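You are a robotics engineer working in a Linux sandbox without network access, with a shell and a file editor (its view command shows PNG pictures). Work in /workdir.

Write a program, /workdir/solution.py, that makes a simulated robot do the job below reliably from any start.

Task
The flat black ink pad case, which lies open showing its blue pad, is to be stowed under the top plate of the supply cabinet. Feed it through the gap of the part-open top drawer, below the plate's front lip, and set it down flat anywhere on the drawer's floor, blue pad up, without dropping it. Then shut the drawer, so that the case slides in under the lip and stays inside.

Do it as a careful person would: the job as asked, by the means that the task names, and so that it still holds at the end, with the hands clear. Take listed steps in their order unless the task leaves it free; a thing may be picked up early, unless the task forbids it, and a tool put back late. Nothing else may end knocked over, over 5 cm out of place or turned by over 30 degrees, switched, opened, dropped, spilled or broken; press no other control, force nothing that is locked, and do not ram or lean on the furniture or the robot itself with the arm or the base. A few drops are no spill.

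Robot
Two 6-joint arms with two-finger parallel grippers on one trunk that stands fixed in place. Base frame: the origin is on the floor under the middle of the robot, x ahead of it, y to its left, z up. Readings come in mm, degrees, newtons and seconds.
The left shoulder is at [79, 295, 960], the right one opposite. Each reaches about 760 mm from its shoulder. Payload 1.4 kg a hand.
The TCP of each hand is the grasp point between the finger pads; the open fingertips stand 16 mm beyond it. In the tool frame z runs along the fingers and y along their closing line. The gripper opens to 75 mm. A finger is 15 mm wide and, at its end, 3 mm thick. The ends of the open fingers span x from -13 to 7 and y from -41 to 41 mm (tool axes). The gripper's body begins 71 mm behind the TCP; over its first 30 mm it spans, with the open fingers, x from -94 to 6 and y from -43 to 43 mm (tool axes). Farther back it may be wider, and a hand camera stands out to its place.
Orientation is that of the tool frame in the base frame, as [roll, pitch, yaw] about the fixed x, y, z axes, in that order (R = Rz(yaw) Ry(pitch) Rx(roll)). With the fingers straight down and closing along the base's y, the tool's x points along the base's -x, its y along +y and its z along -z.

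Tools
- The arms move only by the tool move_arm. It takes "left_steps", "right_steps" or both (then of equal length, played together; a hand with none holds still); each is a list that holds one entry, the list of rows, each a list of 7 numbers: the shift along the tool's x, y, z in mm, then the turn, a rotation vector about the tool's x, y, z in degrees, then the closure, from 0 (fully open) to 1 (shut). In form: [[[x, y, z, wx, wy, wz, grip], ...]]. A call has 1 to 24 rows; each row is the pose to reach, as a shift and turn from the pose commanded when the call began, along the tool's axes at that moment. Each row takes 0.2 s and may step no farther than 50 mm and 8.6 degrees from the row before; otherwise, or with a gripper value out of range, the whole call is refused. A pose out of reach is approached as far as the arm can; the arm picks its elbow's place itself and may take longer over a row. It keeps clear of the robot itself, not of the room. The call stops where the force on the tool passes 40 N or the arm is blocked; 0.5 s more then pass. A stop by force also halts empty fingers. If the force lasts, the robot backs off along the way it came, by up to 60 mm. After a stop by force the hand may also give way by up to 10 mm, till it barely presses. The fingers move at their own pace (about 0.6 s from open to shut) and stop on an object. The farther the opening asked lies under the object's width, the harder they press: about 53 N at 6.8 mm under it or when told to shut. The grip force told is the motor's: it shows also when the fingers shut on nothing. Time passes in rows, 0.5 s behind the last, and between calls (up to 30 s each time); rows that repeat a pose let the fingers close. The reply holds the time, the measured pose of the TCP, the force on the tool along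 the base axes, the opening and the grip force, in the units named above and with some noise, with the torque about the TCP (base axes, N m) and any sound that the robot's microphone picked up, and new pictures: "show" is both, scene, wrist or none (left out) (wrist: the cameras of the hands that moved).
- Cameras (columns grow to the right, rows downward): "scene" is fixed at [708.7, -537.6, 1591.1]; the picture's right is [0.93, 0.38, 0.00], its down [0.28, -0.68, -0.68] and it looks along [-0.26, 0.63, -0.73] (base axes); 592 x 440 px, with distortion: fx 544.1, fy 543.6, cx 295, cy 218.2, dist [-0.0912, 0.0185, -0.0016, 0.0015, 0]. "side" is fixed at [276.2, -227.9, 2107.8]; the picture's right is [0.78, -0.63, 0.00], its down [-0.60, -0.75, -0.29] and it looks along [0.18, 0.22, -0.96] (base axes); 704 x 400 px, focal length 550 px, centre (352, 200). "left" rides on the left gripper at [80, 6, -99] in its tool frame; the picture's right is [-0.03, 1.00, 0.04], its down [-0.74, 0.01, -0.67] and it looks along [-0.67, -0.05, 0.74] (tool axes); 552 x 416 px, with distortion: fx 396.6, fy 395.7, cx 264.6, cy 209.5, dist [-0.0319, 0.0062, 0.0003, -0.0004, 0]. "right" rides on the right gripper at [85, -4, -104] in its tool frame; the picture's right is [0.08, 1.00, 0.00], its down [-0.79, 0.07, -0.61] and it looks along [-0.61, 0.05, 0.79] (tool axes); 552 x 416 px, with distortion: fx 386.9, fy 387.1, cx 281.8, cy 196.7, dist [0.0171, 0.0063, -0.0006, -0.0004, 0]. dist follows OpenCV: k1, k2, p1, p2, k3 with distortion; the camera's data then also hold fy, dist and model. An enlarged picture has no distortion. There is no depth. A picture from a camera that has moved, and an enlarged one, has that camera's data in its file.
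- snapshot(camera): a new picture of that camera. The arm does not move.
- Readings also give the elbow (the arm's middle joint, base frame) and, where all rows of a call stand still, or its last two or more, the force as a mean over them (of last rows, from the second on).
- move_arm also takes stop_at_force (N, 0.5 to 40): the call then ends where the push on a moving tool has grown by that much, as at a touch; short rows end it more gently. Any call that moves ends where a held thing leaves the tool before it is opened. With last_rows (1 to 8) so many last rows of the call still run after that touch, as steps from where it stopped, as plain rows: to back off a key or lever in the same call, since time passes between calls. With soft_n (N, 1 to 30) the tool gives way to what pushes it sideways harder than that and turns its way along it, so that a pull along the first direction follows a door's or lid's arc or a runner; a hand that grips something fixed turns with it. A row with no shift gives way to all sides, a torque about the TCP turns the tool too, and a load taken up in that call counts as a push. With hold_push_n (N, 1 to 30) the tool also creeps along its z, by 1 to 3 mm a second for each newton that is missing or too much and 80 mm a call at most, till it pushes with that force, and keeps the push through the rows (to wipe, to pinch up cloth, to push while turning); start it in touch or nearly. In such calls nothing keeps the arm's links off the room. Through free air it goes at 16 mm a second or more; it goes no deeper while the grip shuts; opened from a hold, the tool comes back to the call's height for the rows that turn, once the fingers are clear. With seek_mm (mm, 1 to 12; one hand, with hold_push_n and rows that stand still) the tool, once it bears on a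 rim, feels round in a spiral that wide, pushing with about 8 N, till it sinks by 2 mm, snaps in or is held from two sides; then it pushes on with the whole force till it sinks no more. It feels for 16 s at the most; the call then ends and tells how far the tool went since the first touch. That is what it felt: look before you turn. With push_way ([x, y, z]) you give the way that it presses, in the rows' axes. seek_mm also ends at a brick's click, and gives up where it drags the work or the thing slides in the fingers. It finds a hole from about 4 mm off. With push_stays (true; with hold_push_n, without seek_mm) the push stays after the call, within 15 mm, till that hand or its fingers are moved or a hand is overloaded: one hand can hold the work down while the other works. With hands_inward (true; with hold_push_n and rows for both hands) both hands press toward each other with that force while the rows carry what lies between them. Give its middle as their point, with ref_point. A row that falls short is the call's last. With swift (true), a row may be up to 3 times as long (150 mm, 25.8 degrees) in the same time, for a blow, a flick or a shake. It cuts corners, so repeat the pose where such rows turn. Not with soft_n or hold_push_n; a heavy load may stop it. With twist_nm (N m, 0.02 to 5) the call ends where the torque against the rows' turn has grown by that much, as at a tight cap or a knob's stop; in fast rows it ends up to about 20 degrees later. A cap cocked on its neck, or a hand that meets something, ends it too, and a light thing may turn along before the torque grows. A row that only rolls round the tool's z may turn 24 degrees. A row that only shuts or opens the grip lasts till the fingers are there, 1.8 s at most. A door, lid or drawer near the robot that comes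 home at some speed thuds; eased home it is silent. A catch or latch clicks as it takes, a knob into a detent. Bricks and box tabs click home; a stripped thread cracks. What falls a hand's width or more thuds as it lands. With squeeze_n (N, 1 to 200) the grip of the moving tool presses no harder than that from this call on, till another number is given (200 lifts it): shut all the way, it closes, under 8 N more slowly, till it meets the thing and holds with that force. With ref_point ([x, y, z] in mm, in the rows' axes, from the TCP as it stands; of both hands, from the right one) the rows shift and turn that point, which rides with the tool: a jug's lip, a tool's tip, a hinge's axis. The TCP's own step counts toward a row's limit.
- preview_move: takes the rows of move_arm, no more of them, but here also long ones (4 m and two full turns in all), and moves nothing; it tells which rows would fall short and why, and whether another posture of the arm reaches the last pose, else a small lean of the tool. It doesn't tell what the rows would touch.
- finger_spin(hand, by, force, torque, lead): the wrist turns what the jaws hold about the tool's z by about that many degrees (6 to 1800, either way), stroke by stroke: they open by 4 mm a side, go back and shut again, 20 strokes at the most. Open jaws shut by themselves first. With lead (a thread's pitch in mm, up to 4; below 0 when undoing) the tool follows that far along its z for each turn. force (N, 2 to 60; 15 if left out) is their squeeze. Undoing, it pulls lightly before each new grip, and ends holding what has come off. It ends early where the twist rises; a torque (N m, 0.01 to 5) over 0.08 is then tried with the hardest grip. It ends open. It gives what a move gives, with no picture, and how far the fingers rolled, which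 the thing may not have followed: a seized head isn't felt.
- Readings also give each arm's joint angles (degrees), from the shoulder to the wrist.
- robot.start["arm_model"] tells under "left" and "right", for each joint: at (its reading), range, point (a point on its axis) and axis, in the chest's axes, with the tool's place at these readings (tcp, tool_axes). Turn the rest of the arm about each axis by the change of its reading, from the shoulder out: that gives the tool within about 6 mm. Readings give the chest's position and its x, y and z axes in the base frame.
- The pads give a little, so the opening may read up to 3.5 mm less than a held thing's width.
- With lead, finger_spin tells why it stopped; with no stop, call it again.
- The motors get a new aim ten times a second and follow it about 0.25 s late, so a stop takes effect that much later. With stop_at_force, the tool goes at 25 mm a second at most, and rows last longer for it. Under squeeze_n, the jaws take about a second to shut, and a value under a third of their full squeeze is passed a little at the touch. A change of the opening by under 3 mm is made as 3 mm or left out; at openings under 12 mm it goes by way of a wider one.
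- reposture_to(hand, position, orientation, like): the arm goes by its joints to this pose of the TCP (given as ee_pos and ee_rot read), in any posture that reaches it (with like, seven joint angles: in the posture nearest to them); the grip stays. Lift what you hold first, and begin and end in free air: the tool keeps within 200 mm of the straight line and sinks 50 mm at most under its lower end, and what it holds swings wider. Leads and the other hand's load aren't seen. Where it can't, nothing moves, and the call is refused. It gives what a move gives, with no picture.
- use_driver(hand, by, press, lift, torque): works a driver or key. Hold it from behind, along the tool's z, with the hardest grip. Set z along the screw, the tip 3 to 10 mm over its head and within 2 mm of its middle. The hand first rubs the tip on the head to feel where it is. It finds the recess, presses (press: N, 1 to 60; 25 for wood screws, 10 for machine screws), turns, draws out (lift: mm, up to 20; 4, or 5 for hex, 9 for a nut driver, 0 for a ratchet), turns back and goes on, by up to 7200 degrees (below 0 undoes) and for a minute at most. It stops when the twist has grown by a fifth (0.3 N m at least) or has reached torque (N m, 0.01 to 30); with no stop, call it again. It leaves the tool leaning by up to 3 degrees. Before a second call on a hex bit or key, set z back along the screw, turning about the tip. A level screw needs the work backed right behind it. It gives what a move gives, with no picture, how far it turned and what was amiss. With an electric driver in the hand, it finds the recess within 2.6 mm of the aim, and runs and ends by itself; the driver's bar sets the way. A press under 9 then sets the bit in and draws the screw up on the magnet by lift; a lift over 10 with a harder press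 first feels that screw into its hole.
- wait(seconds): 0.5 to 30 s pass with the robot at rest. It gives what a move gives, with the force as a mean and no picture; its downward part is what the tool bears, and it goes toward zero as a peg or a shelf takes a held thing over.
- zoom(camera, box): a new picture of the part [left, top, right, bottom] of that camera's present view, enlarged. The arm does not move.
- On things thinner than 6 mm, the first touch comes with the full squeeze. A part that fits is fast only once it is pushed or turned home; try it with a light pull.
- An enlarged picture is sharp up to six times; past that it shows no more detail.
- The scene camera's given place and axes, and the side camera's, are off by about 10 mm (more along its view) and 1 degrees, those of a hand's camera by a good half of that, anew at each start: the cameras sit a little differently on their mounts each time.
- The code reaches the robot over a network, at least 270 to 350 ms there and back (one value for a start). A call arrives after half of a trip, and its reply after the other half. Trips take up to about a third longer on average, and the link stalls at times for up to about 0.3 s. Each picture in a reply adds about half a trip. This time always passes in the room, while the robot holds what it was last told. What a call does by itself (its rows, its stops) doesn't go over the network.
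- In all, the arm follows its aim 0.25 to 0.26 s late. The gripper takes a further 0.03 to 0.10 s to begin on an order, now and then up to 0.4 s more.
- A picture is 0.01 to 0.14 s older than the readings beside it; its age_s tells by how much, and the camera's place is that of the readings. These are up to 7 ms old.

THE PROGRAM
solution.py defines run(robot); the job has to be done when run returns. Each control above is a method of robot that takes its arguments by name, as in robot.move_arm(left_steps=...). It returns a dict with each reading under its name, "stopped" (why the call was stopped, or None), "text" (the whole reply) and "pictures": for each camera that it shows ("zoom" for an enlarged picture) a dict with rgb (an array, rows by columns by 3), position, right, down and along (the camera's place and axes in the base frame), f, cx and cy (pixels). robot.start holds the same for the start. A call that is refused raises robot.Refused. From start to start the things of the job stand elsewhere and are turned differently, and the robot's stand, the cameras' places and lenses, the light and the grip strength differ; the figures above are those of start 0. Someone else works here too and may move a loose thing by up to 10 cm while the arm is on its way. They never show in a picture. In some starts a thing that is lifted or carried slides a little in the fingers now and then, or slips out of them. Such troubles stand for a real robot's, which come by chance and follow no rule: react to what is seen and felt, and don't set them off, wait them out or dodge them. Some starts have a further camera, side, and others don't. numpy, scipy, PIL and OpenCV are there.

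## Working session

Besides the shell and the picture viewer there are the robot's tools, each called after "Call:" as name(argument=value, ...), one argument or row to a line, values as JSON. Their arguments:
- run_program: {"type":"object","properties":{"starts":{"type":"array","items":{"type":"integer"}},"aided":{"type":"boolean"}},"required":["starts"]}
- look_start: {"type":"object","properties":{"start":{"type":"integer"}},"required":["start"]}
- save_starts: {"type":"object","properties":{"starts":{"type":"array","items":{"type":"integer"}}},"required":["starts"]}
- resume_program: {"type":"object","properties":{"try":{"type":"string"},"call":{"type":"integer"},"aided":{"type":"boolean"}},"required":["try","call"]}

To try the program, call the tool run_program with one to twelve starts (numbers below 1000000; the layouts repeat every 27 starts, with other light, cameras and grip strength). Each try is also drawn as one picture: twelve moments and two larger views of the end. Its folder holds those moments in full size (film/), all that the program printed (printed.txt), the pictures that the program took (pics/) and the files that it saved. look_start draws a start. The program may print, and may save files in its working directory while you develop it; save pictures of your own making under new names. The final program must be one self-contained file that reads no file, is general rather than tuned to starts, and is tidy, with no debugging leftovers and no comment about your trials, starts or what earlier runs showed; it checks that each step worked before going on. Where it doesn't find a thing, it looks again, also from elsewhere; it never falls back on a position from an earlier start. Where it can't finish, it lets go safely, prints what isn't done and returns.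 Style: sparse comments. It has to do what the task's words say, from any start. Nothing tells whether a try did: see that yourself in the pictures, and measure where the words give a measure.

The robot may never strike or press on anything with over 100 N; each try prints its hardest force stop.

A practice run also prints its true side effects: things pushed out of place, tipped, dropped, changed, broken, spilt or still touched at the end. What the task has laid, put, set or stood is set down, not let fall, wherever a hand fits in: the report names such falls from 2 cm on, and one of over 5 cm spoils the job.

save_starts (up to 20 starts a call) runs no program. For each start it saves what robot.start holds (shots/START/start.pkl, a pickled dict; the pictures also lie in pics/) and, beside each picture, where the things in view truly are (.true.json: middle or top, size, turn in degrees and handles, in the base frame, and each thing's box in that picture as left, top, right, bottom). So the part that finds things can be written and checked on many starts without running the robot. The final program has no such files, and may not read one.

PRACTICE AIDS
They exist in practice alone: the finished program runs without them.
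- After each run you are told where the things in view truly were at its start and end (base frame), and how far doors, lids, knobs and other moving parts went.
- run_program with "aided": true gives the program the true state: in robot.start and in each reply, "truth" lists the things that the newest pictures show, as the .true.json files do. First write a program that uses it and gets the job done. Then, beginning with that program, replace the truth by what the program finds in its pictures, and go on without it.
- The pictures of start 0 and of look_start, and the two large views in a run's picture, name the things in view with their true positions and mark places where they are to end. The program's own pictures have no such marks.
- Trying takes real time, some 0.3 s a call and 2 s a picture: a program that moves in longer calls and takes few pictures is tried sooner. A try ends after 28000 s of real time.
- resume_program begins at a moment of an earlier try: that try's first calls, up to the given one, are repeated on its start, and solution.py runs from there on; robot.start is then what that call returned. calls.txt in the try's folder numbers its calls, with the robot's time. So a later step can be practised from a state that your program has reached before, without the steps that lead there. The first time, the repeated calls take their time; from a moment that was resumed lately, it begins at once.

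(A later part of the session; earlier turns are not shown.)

Call:
run_program(
  starts=[4009,4010,4011,4012,4013,4014,4015,4016,4017,4018,4019,4020],
)

```text
start 4009: the program ran to its end; ended at 147 s after 69 calls; force stops 0; side effects: none; picture: runs/043_start4009/film.png
truly, at the start (base frame, mm): ink pad middle [578.0, 259.0, 910.0], turned 39.0 degrees; top supply cabinet drawer inside top [741.0, 171.0, 765.0], turned -39.0 degrees; top supply cabinet drawer middle [700.0, 119.0, 783.0], slid to 156.0 (shut 0.0, open 475.0)
truly, at the end (base frame, mm): ink pad middle [773.0, 158.0, 773.0], turned 37.0 degrees; top supply cabinet drawer middle [798.0, 241.0, 783.0], slid to -0.0 (shut 0.0, open 475.0); rubber stamp middle [689.0, 363.0, 941.0], turned 51.0 degrees
truly, parts that move: top supply cabinet drawer slides from 0 (shut) to 475 (open) mm: 156 at the start, -0 to 156 on the way, -0 at the end; second supply cabinet drawer slides from 0 (shut) to 475 (open) mm: 0 at the start, 0 to 0 on the way, 0 at the end; notebook cover turns from 0 (shut) to 185 (open) degrees: -0 at the start, -0 to -0 on the way, -0 at the end; third supply cabinet drawer slides from 0 (shut) to 475 (open) mm: 0 at the start, 0 to 0 on the way, 0 at the end
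Trying again: the case is not seen where it was.

start 4010: the program ran to its end; ended at 125 s after 63 calls; force stops 0; side effects: none; picture: runs/043_start4010/film.png
truly, at the start (base frame, mm): ink pad middle [675.0, 172.0, 905.0], turned 65.0 degrees; top supply cabinet drawer middle [698.0, 130.0, 778.0], slid to 159.6 (shut 0.0, open 475.0)
truly, at the end (base frame, mm): ink pad middle [792.0, 168.0, 768.0], turned 38.0 degrees; top supply cabinet drawer middle [810.0, 243.0, 778.0], slid to -0.0 (shut 0.0, open 475.0)
truly, parts that move: top supply cabinet drawer slides from 0 (shut) to 475 (open) mm: 159.6 at the start, -0 to 159.6 on the way, -0 at the end; second supply cabinet drawer slides from 0 (shut) to 475 (open) mm: 0 at the start, 0 to 0 on the way, 0 at the end; third supply cabinet drawer slides from 0 (shut) to 475 (open) mm: 0 at the start, 0 to 0 on the way, 0 at the end

start 4011: the program ran to its end; ended at 139 s after 69 calls; force stops 0; side effects: none; picture: runs/043_start4011/film.png
truly, at the start (base frame, mm): ink pad middle [567.0, 95.0, 904.0], turned -95.0 degrees; top supply cabinet drawer inside top [636.0, -6.0, 758.0], turned -43.0 degrees; top supply cabinet drawer middle [591.0, -54.0, 777.0], slid to 196.0 (shut 0.0, open 475.0); roll of clear tape middle [503.0, 93.0, 770.0], turned 87.0 degrees
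truly, at the end (base frame, mm): ink pad middle [686.0, 48.0, 766.0], turned -140.0 degrees; top supply cabinet drawer middle [725.0, 89.0, 777.0], slid to 0.1 (shut 0.0, open 475.0); roll of clear tape middle [638.0, 236.0, 770.0], turned 87.0 degrees
truly, parts that move: top supply cabinet drawer slides from 0 (shut) to 475 (open) mm: 196 at the start, 0 to 196 on the way, 0.1 at the end; second supply cabinet drawer slides from 0 (shut) to 475 (open) mm: 0 at the start, 0 to 0 on the way, 0 at the end; third supply cabinet drawer slides from 0 (shut) to 475 (open) mm: 0 at the start, 0 to 0 on the way, 0 at the end

start 4012: the program ran to its end; ended at 138 s after 67 calls; force stops 0; side effects: none; picture: runs/043_start4012/film.png
truly, at the start (base frame, mm): ink pad middle [632.0, 176.0, 907.0], turned 38.0 degrees; top supply cabinet drawer inside top [704.0, 168.0, 762.0], turned -41.0 degrees; top supply cabinet drawer middle [661.0, 117.0, 780.0], slid to 159.9 (shut 0.0, open 475.0); roll of clear tape middle [566.0, 260.0, 774.0], turned 89.0 degrees
truly, at the end (base frame, mm): ink pad middle [767.0, 146.0, 770.0], turned 43.0 degrees; top supply cabinet drawer middle [765.0, 239.0, 780.0], slid to -0.0 (shut 0.0, open 475.0); rubber stamp middle [730.0, 304.0, 938.0], turned 49.0 degrees; roll of clear tape middle [672.0, 384.0, 774.0], turned 89.0 degrees
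truly, parts that move: top supply cabinet drawer slides from 0 (shut) to 475 (open) mm: 159.9 at the start, -0 to 159.9 on the way, -0 at the end; third supply cabinet drawer slides from 0 (shut) to 475 (open) mm: 0 at the start, 0 to 0 on the way, 0 at the end; second supply cabinet drawer slides from 0 (shut) to 475 (open) mm: 0 at the start, 0 to 0 on the way, 0 at the end
Trying again: the case is not seen where it was.

start 4013: the program ran to its end; ended at 167 s after 81 calls; force stops 0; side effects: none; picture: runs/043_start4013/film.png
truly, at the start (base frame, mm): ink pad middle [675.0, 135.0, 899.0], turned 117.0 degrees; top supply cabinet drawer inside top [730.0, 131.0, 754.0], turned -47.0 degrees; top supply cabinet drawer middle [681.0, 86.0, 772.0], slid to 185.0 (shut 0.0, open 475.0)
truly, at the end (base frame, mm): ink pad middle [756.0, 202.0, 762.0], turned 36.0 degrees; top supply cabinet drawer middle [817.0, 211.0, 772.0], slid to -0.0 (shut 0.0, open 475.0)
truly, parts that move: top supply cabinet drawer slides from 0 (shut) to 475 (open) mm: 185 at the start, -0 to 185 on the way, -0 at the end; second supply cabinet drawer slides from 0 (shut) to 475 (open) mm: 0 at the start, 0 to 0 on the way, 0 at the end; third supply cabinet drawer slides from 0 (shut) to 475 (open) mm: 0 at the start, 0 to 0 on the way, 0 at the end

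start 4014: the program ran to its end; ended at 166 s after 81 calls; force stops 0; side effects: none; picture: runs/043_start4014/film.png
truly, at the start (base frame, mm): ink pad middle [672.0, 190.0, 906.0], turned -74.0 degrees; top supply cabinet drawer inside top [695.0, 178.0, 761.0], turned -42.0 degrees; top supply cabinet drawer middle [651.0, 129.0, 779.0], slid to 167.7 (shut 0.0, open 475.0); roll of clear tape middle [559.0, 273.0, 773.0], turned 88.0 degrees
truly, at the end (base frame, mm): ink pad middle [745.0, 190.0, 769.0], turned -140.0 degrees; top supply cabinet drawer middle [763.0, 253.0, 779.0], slid to -0.0 (shut 0.0, open 475.0)
truly, parts that move: top supply cabinet drawer slides from 0 (shut) to 475 (open) mm: 167.7 at the start, -0 to 167.7 on the way, -0 at the end; second supply cabinet drawer slides from 0 (shut) to 475 (open) mm: 0 at the start, 0 to 0 on the way, 0 at the end; third supply cabinet drawer slides from 0 (shut) to 475 (open) mm: 0 at the start, 0 to 0 on the way, 0 at the end

start 4015: the program ran to its end; ended at 120 s after 60 calls; force stops 0; side effects: none; picture: runs/043_start4015/film.png
truly, at the start (base frame, mm): ink pad middle [550.0, 291.0, 896.0], turned 120.0 degrees; top supply cabinet drawer middle [663.0, 141.0, 769.0], slid to 185.0 (shut 0.0, open 475.0)
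truly, at the end (base frame, mm): ink pad middle [776.0, 217.0, 758.0], turned 41.0 degrees; top supply cabinet drawer middle [787.0, 278.0, 769.0], slid to -0.0 (shut 0.0, open 475.0)
truly, parts that move: top supply cabinet drawer slides from 0 (shut) to 475 (open) mm: 185 at the start, -0 to 185 on the way, -0 at the end; second supply cabinet drawer slides from 0 (shut) to 475 (open) mm: 0 at the start, 0 to 0 on the way, 0 at the end; third supply cabinet drawer slides from 0 (shut) to 475 (open) mm: 0 at the start, 0 to 0 on the way, 0 at the end

start 4016: the program ran to its end; ended at 269 s after 137 calls; force stops 0; side effects: none; picture: runs/043_start4016/film.png
truly, at the start (base frame, mm): ink pad middle [752.0, -610.0, 910.0], turned 166.0 degrees; top supply cabinet drawer inside top [628.0, -591.0, 764.0], turned -174.0 degrees; top supply cabinet drawer middle [621.0, -525.0, 783.0], slid to 195.3 (shut 0.0, open 475.0)
truly, at the end (base frame, mm): ink pad middle [584.0, -681.0, 773.0], turned 96.0 degrees; top supply cabinet drawer middle [640.0, -719.0, 783.0], slid to -0.0 (shut 0.0, open 475.0)
truly, parts that move: top supply cabinet drawer slides from 0 (shut) to 475 (open) mm: 195.3 at the start, 0 to 195.3 on the way, -0 at the end; notebook cover turns from 0 (shut) to 185 (open) degrees: -0 at the start, -0 to -0 on the way, -0 at the end; second supply cabinet drawer slides from 0 (shut) to 475 (open) mm: 0 at the start, 0 to 0 on the way, 0 at the end; third supply cabinet drawer slides from 0 (shut) to 475 (open) mm: 0 at the start, 0 to 0 on the way, 0 at the end

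start 4017: the program ran to its end; ended at 1467 s after 676 calls; force stops 0; side effects: none; picture: runs/043_start4017/film.png
truly, at the start (base frame, mm): ink pad middle [845.0, -393.0, 914.0], turned 33.0 degrees; top supply cabinet drawer inside top [624.0, -411.0, 768.0], turned -180.0 degrees; top supply cabinet drawer middle [624.0, -345.0, 787.0], slid to 185.0 (shut 0.0, open 475.0); pen middle [647.0, -413.0, 773.0], turned -48.0 degrees; rubber stamp middle [629.0, -557.0, 945.0], turned -90.0 degrees
truly, at the end (base frame, mm): ink pad middle [461.0, -303.0, 776.0], turned 1.0 degrees; top supply cabinet drawer inside top [624.0, -411.0, 768.0], turned -180.0 degrees; top supply cabinet drawer middle [624.0, -345.0, 787.0], slid to 185.0 (shut 0.0, open 475.0); rubber stamp middle [629.0, -557.0, 945.0], turned -90.0 degrees; pen middle [647.0, -413.0, 773.0], turned -48.0 degrees
truly, parts that move: top supply cabinet drawer slides from 0 (shut) to 475 (open) mm: 185 at the start, 185 to 185 on the way, 185 at the end; second supply cabinet drawer slides from 0 (shut) to 475 (open) mm: 0 at the start, 0 to 0 on the way, 0 at the end; third supply cabinet drawer slides from 0 (shut) to 475 (open) mm: 0 at the start, 0 to 0 on the way, 0 at the end
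Trying again: the case is not seen where it was.
Trying again: the case was not found.
Trying again: the case was not found.
Trying again: the case was not found.
Trying again: the case was not found.
Trying again: the case was not found.
Trying again: the case was not found.
Trying again: the case was not found.
Trying again: the case was not found.
Trying again: the case was not found.
Trying again: the case was not found.
Trying again: the case was not found.
Trying again: the case was not found.
Trying again: the case was not found.
Trying again: the case was not found.
Trying again: the case was not found.
Trying again: the case was not found.
Trying again: the case was not found.
The case is not stowed and the drawer is not shut: too many attempts failed.

start 4018: the program ran to its end; ended at 128 s after 62 calls; force stops 0; side effects: none; picture: runs/043_start4018/film.png
truly, at the start (base frame, mm): ink pad middle [539.0, 173.0, 906.0], turned -90.0 degrees; top supply cabinet drawer inside top [647.0, 78.0, 760.0], turned -45.0 degrees; top supply cabinet drawer middle [600.0, 31.0, 779.0], slid to 161.0 (shut 0.0, open 475.0); roll of clear tape middle [516.0, 180.0, 772.0], turned 85.0 degrees
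truly, at the end (base frame, mm): ink pad middle [697.0, 76.0, 768.0], turned -141.0 degrees; top supply cabinet drawer middle [713.0, 146.0, 779.0], slid to 0.1 (shut 0.0, open 475.0); roll of clear tape middle [631.0, 297.0, 772.0], turned 85.0 degrees
truly, parts that move: top supply cabinet drawer slides from 0 (shut) to 475 (open) mm: 161 at the start, 0 to 161 on the way, 0.1 at the end; second supply cabinet drawer slides from 0 (shut) to 475 (open) mm: 0 at the start, 0 to 0 on the way, 0 at the end; third supply cabinet drawer slides from 0 (shut) to 475 (open) mm: 0 at the start, 0 to 0 on the way, 0 at the end

start 4019: the program ran to its end; ended at 173 s after 84 calls; force stops 0; side effects: none; picture: runs/043_start4019/film.png
truly, at the start (base frame, mm): ink pad middle [783.0, -203.0, 907.0], turned -83.0 degrees; top supply cabinet drawer inside top [726.0, -299.0, 761.0], turned -134.0 degrees; top supply cabinet drawer middle [679.0, -253.0, 780.0], slid to 147.2 (shut 0.0, open 475.0)
truly, at the end (base frame, mm): ink pad middle [697.0, -343.0, 769.0], turned -31.0 degrees; top supply cabinet drawer middle [784.0, -355.0, 780.0], slid to -0.0 (shut 0.0, open 475.0)
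truly, parts that move: top supply cabinet drawer slides from 0 (shut) to 475 (open) mm: 147.2 at the start, 0 to 147.2 on the way, -0 at the end; second supply cabinet drawer slides from 0 (shut) to 475 (open) mm: 0 at the start, 0 to 0 on the way, 0 at the end; third supply cabinet drawer slides from 0 (shut) to 475 (open) mm: 0 at the start, 0 to 0 on the way, 0 at the end

start 4020: the program ran to its end; ended at 126 s after 58 calls; force stops 0; side effects: none; picture: runs/043_start4020/film.png
truly, at the start (base frame, mm): ink pad middle [584.0, 269.0, 914.0], turned 64.0 degrees; top supply cabinet drawer inside top [721.0, 146.0, 769.0], turned -43.0 degrees; top supply cabinet drawer middle [676.0, 97.0, 787.0], slid to 216.6 (shut 0.0, open 475.0)
truly, at the end (base frame, mm): ink pad middle [821.0, 192.0, 777.0], turned 40.0 degrees; top supply cabinet drawer middle [824.0, 256.0, 787.0], slid to -0.0 (shut 0.0, open 475.0); rubber stamp middle [720.0, 390.0, 945.0], turned 47.0 degrees
truly, parts that move: top supply cabinet drawer slides from 0 (shut) to 475 (open) mm: 216.6 at the start, -0 to 216.6 on the way, -0 at the end; second supply cabinet drawer slides from 0 (shut) to 475 (open) mm: 0 at the start, 0 to 0 on the way, 0 at the end; third supply cabinet drawer slides from 0 (shut) to 475 (open) mm: 0 at the start, 0 to 0 on the way, 0 at the end
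```

```bash
cd /workdir; ls runs/043_start4017 | head; ls runs/043_start4017/pics | head -80; cat runs/043_start4017/printed.txt | head -40; head -120 runs/043_start4017/calls.txt
```

```text
calls.txt
film
film.png
pics
printed.txt
solution.py
000_left.json
000_left.png
000_right.json
000_right.png
000_scene.json
000_scene.png
000_side.json
000_side.png
001_scene.json
001_scene.png
002_side.json
002_side.png
004_scene.json
004_scene.png
005_side.json
005_side.png
009_right.json
009_right.png
011_right.json
011_right.png
016_right.json
016_right.png
020_right.json
020_right.png
024_right.json
024_right.png
047_right.json
047_right.png
051_right.json
051_right.png
060_right.json
060_right.png
063_right.json
063_right.png
065_right.json
065_right.png
069_right.json
069_right.png
073_right.json
073_right.png
078_right.json
078_right.png
088_right.json
088_right.png
090_right.json
090_right.png
093_right.json
093_right.png
095_right.json
095_right.png
098_right.json
098_right.png
100_right.json
100_right.png
103_right.json
103_right.png
105_right.json
105_right.png
107_right.json
107_right.png
110_right.json
110_right.png
112_right.json
112_right.png
114_right.json
114_right.png
117_right.json
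117_right.png
119_right.json
119_right.png
121_right.json
121_right.png
124_right.json
124_right.png
126_right.json
126_right.png
127_scene.json
127_scene.png
128_side.json
128_side.png
Trying again: the case is not seen where it was.
Trying again: the case was not found.
Trying again: the case was not found.
Trying again: the case was not found.
Trying again: the case was not found.
Trying again: the case was not found.
Trying again: the case was not found.
Trying again: the case was not found.
Trying again: the case was not found.
Trying again: the case was not found.
Trying again: the case was not found.
Trying again: the case was not found.
Trying again: the case was not found.
Trying again: the case was not found.
Trying again: the case was not found.
Trying again: the case was not found.
Trying again: the case was not found.
Trying again: the case was not found.
The case is not stowed and the drawer is not shut: too many attempts failed.
1 0.2 s snapshot
2 5.8 s snapshot
3 11.4 s snapshot
4 12.9 s snapshot
5 16.4 s move_arm
6 18.7 s move_arm
7 19.8 s move_arm
8 23.4 s move_arm
9 24.5 s move_arm
10 29.4 s move_arm
11 33.3 s move_arm
12 34.4 s move_arm
13 39.8 s move_arm
14 41.9 s move_arm
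15 43.0 s move_arm
16 48.0 s move_arm
17 52.0 s move_arm
18 53.1 s move_arm
19 56.5 s move_arm
20 57.6 s move_arm
21 58.8 s move_arm
22 59.9 s move_arm
23 61.5 s move_arm
24 63.1 s move_arm
25 64.8 s move_arm
26 65.9 s move_arm
27 67.4 s move_arm
28 71.3 s move_arm
29 72.6 s move_arm
30 74.4 s move_arm
31 76.3 s move_arm
32 77.8 s move_arm
33 81.9 s move_arm
34 83.8 s move_arm
35 84.9 s move_arm
36 90.7 s move_arm
37 93.2 s move_arm
38 94.3 s move_arm
39 97.4 s move_arm
40 98.5 s move_arm
41 100.2 s move_arm
42 101.9 s move_arm
43 103.5 s move_arm
44 105.0 s move_arm
45 106.1 s move_arm
46 110.2 s move_arm
47 111.3 s move_arm
48 114.7 s move_arm
49 115.8 s move_arm
50 118.0 s move_arm
51 119.9 s move_arm
52 121.0 s move_arm
53 123.8 s move_arm
54 125.7 s move_arm
55 126.8 s move_arm
56 129.4 s move_arm
57 130.4 s move_arm
58 133.1 s move_arm
59 134.3 s move_arm
60 136.8 s move_arm
61 138.5 s move_arm
62 140.2 s move_arm
63 141.8 s move_arm
64 143.5 s move_arm
65 145.8 s move_arm
66 147.6 s move_arm
67 148.7 s move_arm
68 152.3 s move_arm
69 153.4 s move_arm
70 156.6 s move_arm
71 157.8 s move_arm
72 161.4 s move_arm
73 162.4 s move_arm
74 165.7 s move_arm
75 166.8 s move_arm
76 171.4 s move_arm
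77 172.5 s move_arm
78 174.8 s move_arm
79 175.8 s move_arm
80 178.6 s move_arm
81 179.6 s move_arm
82 182.7 s move_arm
83 183.8 s move_arm
84 187.9 s move_arm
85 189.0 s move_arm
86 192.3 s move_arm
87 193.4 s move_arm
88 196.0 s move_arm
89 197.1 s move_arm
90 201.0 s move_arm
91 202.0 s move_arm
92 207.3 s move_arm
93 208.4 s move_arm
94 211.4 s move_arm
95 212.5 s move_arm
96 215.1 s move_arm
97 216.2 s move_arm
98 219.0 s move_arm
99 220.0 s move_arm
100 221.5 s snapshot
101 222.6 s snapshot
102 226.0 s move_arm
103 227.1 s move_arm
104 230.4 s move_arm
105 231.4 s move_arm
106 234.8 s move_arm
107 235.8 s move_arm
108 239.0 s move_arm
109 240.1 s move_arm
110 243.0 s move_arm
111 244.1 s move_arm
112 248.6 s move_arm
113 249.7 s move_arm
114 251.9 s move_arm
115 253.0 s move_arm
116 255.8 s move_arm
117 256.9 s move_arm
118 259.8 s move_arm
119 260.9 s move_arm
120 264.7 s move_arm
```

```bash
cd /workdir; cat dev/p6_job.py
```

```text
# ---------------------------------------------------------------- the job

class Job:
    def __init__(self, robot):
        self.robot = robot
        self.room = Room(shift(3000), 0)
        self.arms = [Arm(robot, hand, self.room) for hand in ('left', 'right')]
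        self.arm = None
        self.sightings = {}
        self.dead_ends = 0
        self.overlooked = []        # where a look from close by has failed; if found there again, the case is there

    # ------------------------------------------------------------ getting the lie of things

    def fixed_view(self, name):
        view = View(self.robot.snapshot(camera=name)['pictures'][name])
        for arm in self.arms:
            centres, radii = arm.kin.balls(arm.q, arm.width)
            view.hide_balls(centres, radii + 16)
        return view

    def survey(self):
        """Finds the cabinet with the fixed cameras, moving the arms out of their way if need be."""
        for outward in (None, 15, 45, -15):
            if outward is not None:
                for arm in self.arms:
                    park(arm, outward)
            for name in ('scene', 'side'):
                if name in self.robot.start['pictures']:
                    others = [(s.T, s.opening) for s in self.sightings.values()]
                    sighting = find_cabinet(self.fixed_view(name), self.robot.start['chest position'][2] - 60, others)
                    log(name, sighting.sure, round(sighting.merit), round(sighting.opening, 1))
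                    if sighting.sure:
                        self.sightings[name] = sighting
            if self.sightings:
                best = max(self.sightings.values(), key=lambda s: s.merit)
                self.room.T, self.room.opening = flat(*best.T[:3, 3], yaw_of(best.T)), best.opening
                break
        else:
            raise Hopeless('the cabinet was not found')
        for arm, other in itertools.permutations(self.arms):
            centres, radii = other.kin.balls(other.joints(rest_pose(other))[0], OPEN)
            arm.body = np.array([*TRUNK, bounds(np.vstack([centres, other.kin.base]), radii.max() + 10)])

    def glance(self):
        """Looks for the case, and for what stands about, with the fixed cameras."""
        room, best, spread = self.room, 0, (5, 5, 1, 0.3, 0.3, 4)
        for name, sighting in self.sightings.items():
            view = self.fixed_view(name)
            frame = inv(view.T) @ sighting.T
            case, quality = find_case(view, frame, spread, spread)
            if quality > best:
                room.case, best = laid(inv(frame) @ case), quality
            for level in (0, FLOOR):
                if not room.clutter[level] and room.case is not None:
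                    room.clutter[level] = find_clutter(view, sighting.T, room.opening, level, room.case)

    def engage(self, arm):
        """Makes this the working arm, and lets it learn its errors from a look into the drawer."""
        room = self.room
        if arm is not self.arm:
            park(self.arms[arm is self.arms[0]])
            self.arm = arm
        if arm.ready:
            return
        side = np.clip(arm.bearing(np.zeros(3)) * 2, -60, 60)
        for target, heading in (((-30, 0, -70), side), ((0, 0, -30), side / 2), ((60, 0, 0), side)):
            if view_from(arm, target, 370, heading):
                view, fitted, _ = arm.look(False, 5)
                if fitted:
                    room.clutter[FLOOR] += find_clutter(view, np.eye(4), room.opening, FLOOR, room.case)
                if arm.ready and arm.calibration:
                    break
        if not arm.ready:
            raise Trouble('the hand camera does not make out the cabinet')

    def locate(self):
        """Finds the case with the hand camera: where it is thought to be, or else anywhere on plate or floor."""
        room = self.room
        if room.case is None:
            self.glance()
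        places = [] if room.case is None else [room.case[:3, 3]]
        places += [(x, y, z) for x, z in ((90, 0), (-50, FLOOR), (250, 0)) for y in (200, 60, -80, -220)]
        self.engage(self.arm or min(self.arms, key=lambda arm: norm(apply(arm.origin(), arm.kin.base) - places[0])))
        second_look, hints = False, 0
        while places:
            place = places.pop(0)
            if not view_from(self.arm, place, 250 if room.case is not None and not place[2] else 320):
                continue
            view, _, case = self.arm.look()
            if case is not None:
                log('seen', case[:3, 3], yaw_of(case), 'tilt', tilt_of(case))
                if second_look or lies_flat(case) and norm(case[:3, 3] - place) < 130:
                    room.case = laid(case) if lies_flat(case) else case
                    return
                second_look = True
                places.insert(0, case[:3, 3] + (0, 0, 20))
            elif hints < 3:
                for level in (FLOOR, 0):
                    blue = CaseColours(view).pad_spots(inv(view.T), level)
                    if len(blue) > 3:
                        places.insert(0, (*np.median(blue, 0)[:2], level))
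                        hints += 1
        room.case = None
        raise Trouble('the case was not found')

    # ------------------------------------------------------------ handling the case

    def come_down(self, aim, width):
        """Lowers the hand to a pose that is given in the case's frame, looking again just above it."""
        arm, room = self.arm, self.room
        hover = shift(z=30) @ aim @ shift(z=-50 * ramp(-(aim @ arm.kin.camera)[2, 3], -12, 12))
        arm.travel(room.case @ hover, width)
        for _ in range(3):
            before, case = room.case, arm.look()[2]
            if case is None and any(norm((before - T)[:3, 3]) < 8 for T in self.overlooked):
                break
            room.case = laid(case) if case is not None and lies_flat(case) else case
            if case is None or norm(((room.case - before) @ aim)[:3, 3]) > 25:
                self.overlooked.append(before)
                raise Trouble('the case is not seen where it was')
            if norm((room.case @ hover - arm.tool())[:2, 3]) < 6:
                break
            arm.settle(room.case @ hover, 3)
        arm.settle(shift(z=10) @ room.case @ aim)
        arm.press((arm.tool() - room.case @ aim)[2, 3])
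        log('touch', apply(inv(room.case) @ arm.tool(), TIP) - apply(aim, TIP), arm.force)

    def drag(self, move):
        """Draws the case over the plate with the fingertips, setting them steeper as soon as the reach allows."""
        arm, room = self.arm, self.room
        self.come_down(move.hold, move.width)
        start, way = room.case @ move.hold, (move.goal - room.case)[:3, 3]
        room.pressed.append(start)
        room.case = move.goal
        arm.press(force=4)
        tip, planned = apply(arm.tool(), TIP), start[:3, :3]
        steeper = turned(unit(np.cross(start[:3, 2], (0, 0, -1))) * (3 + 8 * flatness(start))) @ planned
        for R, step in ((planned, 0), (steeper, 25 * unit(way)), (steeper, way), (steeper, way)):
            aim = pose(R, (*(tip + step)[:2], apply(arm.tool(), TIP)[2])) @ shift(*-TIP)
            arm.follow([aim], 10, hold_push_n=4, push_way=(-arm.tool()[2, :3]).tolist())
            log('dragged', apply(arm.tool(), TIP) - tip - step, 180 - tilt_of(arm.tool()), arm.force)
        arm.settle(shift(z=45) @ arm.tool(), 12)

    def pick(self, pinch):
        arm = self.arm
        self.come_down(pinch, PINCH)
        arm.grip(0)
        log('grip', arm.width)
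        if not 0.8 < arm.width < 5:
            arm.grip(PINCH)
            arm.rise(35)
            raise Trouble('the fingers missed the rim of the lid')
        arm.held, self.room.case = inv(pinch), None
        arm.rise(18)
        arm.trail = [arm.q]
        arm.look()

    def release(self):
        """Lowers the case until it bears, and lets go."""
        arm = self.arm
        case = arm.tool() @ arm.held
        arm.press(case[2, 3] - level_of(case))
        log('down', (arm.tool() @ arm.held)[:3, 3], tilt_of(arm.tool() @ arm.held), arm.force)
        arm.held, self.room.case = None, laid(arm.tool() @ arm.held)
        arm.grip(14)
        arm.rise()

    def set_down(self, case):
        arm = self.arm
        arm.settle(shift(z=8) @ case @ inv(arm.held), 2.5)
        if not lies_flat(shift(z=-8) @ arm.tool() @ arm.held):
            raise Trouble('the case does not come down flat')
        self.release()

    def lay(self, case):
        self.arm.travel(shift(z=18) @ case @ inv(self.arm.held), 0, 12, 20)
        self.arm.look()
        self.set_down(case)

    def feed(self):
        """Takes the case through the gap and sets it on the drawer's floor."""
        arm = self.arm
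        above = best_spot(arm, arm.held)[0]
        above[2, 3] += 45 - FLOOR
        if arm.strain(above[None], 2, arm.held)[0] < 3:
            arm.travel(above, 0, 15, 20)
            arm.look()
        spot, cost = best_spot(arm, arm.held)
        way, narrowness = way_in(arm, arm.held, spot)
        log('spot', apply(spot, TIP), round(cost, 2), round(narrowness, 2), tilt_of(way @ arm.held).max())
        if cost + narrowness > 30:
            raise Trouble('the case, held like this, does not fit through the gap')
        arm.travel(way[0], 0, 15, 20)
        cases, spot = way @ arm.held, spot @ arm.held
        arm.look()
        self.room.shunned.append(spot[1, 3])
        for part in np.split(cases, (4, 8)):
            arm.settle(part[0] @ inv(arm.held), 2.5)
            arm.follow(part[1:] @ inv(arm.held), 10)
            arm.look()
        self.set_down(spot)

    def carry(self, move):
        """Picks the case up and sets it down as planned or, failing that, where it came from."""
        arm, source = self.arm, self.room.case
        self.pick(move.hold)
        try:
            if level_of(source) == FLOOR:
                self.lay(best_spot(arm, arm.held)[0] @ arm.held)
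            elif move.goal is None:
                self.feed()
            else:
                self.lay(move.goal)
        finally:
            if arm.held is not None:
                arm.retrace()
                self.release()

    def plan(self, drags, carries):
        """The next move. The case's distance is well known only from close by, so it is tried a little nearer too."""
        room, seen = self.room, self.room.case
        for nearer in (0, 8, 16):
            room.case = shift(*apply(spin(2, self.arm.bearing(seen[:3, 3])), (-nearer, 0, 0))) @ seen
            move = next_move(self.arms, room, drags, carries)
            if move is not None:
                return move
        room.case = seen
        return None

    def rethink(self):
        """Where no move is found, has all looked at afresh before giving up."""
        self.dead_ends += 1
        if self.dead_ends > 2:
            raise Hopeless('the arms cannot reach the case and a free place for it')
        if self.dead_ends > 1:
            self.room.clutter = {0: [], FLOOR: []}
            park(self.arm)
            self.glance()
        raise Trouble('no way into the drawer was found')

    def stow(self):
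        """Looks and moves in turn, until the case is seen to lie flat on the drawer's floor."""
        room, drags, carries = self.room, 0, 0
        for _ in range(20):
            try:
                self.locate()
                if level_of(room.case) == FLOOR and lies_flat(room.case):
                    return
                move = self.plan(drags, carries)
                if move is None:
                    self.rethink()
                elif move.arm is not self.arm:
                    self.engage(move.arm)
                elif move.drag:
                    self.drag(move)
                    drags += 1
                else:
                    self.carry(move)
                    carries += 1
            except Trouble as trouble:
                log('TROUBLE', trouble)
                if self.arm is None or self.arm.held is not None:
                    raise
                print(f'Trying again: {trouble}.')
        raise Hopeless('too many attempts failed')

    # ------------------------------------------------------------ the drawer

    def push(self, force):
        """Pushes the drawer home with the shut fingertips on its face."""
        room = self.room
        costs = [push_pose(arm)[1] + 1.5 * (arm is not self.arm) for arm in self.arms]
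        if min(costs) == np.inf:
            raise Hopeless('the drawer is out of reach')
        self.engage(self.arms[np.argmin(costs)])
        arm, home = self.arm, push_pose(self.arm)[0]
        log('push', arm.hand, np.round(costs, 1), apply(home, TIP), home[:3, 2], arm.joints(home)[0])
        arm.travel(shift(-room.opening - 30) @ home)
        room.case, room.clutter[FLOOR] = None, []
        try:
            for stop in np.arange(28, room.opening, 60)[::-1]:
                arm.follow(between(arm.tool(), shift(-stop) @ home), 8)
            for _ in range(25):     # small steps: the soft arm springs ahead when the drawer draws itself in
                if (home - arm.tool())[0, 3] < 4 or -arm.force[0] > force + 16:
                    break
                arm.follow([shift(3) @ arm.tool()], 1.6)
            arm.press(way=(1, 0, 0), force=force, rows=6)
        finally:
            log('pushed', (arm.tool() - home)[:3, 3], arm.force)
            room.opening = np.clip(home[0, 3] - arm.tool()[0, 3], 0, room.opening)
            arm.follow([shift(-100) @ arm.tool()], 20)

    def is_shut(self):
        """Measures the drawer's opening with the hand camera."""
        for target in (None, (0, 0, -60), (0, 150, -60), (0, -150, -60)):
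            if (target is None or view_from(self.arm, target, 300)) and self.arm.look(False, 8)[1]:
                break
        log('opening', self.room.opening)
        return self.room.opening < 8

    def shut(self):
        for force in (6, 15, 28, 28):
            try:
                self.push(force)
                if self.is_shut():
                    return
            except Trouble as trouble:
                print(f'Trying again: {trouble}.')
        raise Hopeless('the drawer does not go home')

    def finish(self):
        """Lets go of the case, if it is still held, and takes the hand away."""
        if self.arm is not None:
            if self.arm.held is not None:
                self.release()
            park(self.arm)


def run(robot):
    job, undone = Job(robot), 'The case is not stowed and the drawer is not shut'
    try:
        job.survey()
        job.stow()
        undone = 'The case is in the drawer, but the drawer is not shut'
        job.shut()
    except (Trouble, Hopeless, robot.Refused) as trouble:
        print(f'{undone}: {trouble}.')
    try:
        job.finish()
    except (Trouble, robot.Refused) as trouble:
        print(f'The hand is not parked: {trouble}.')
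```

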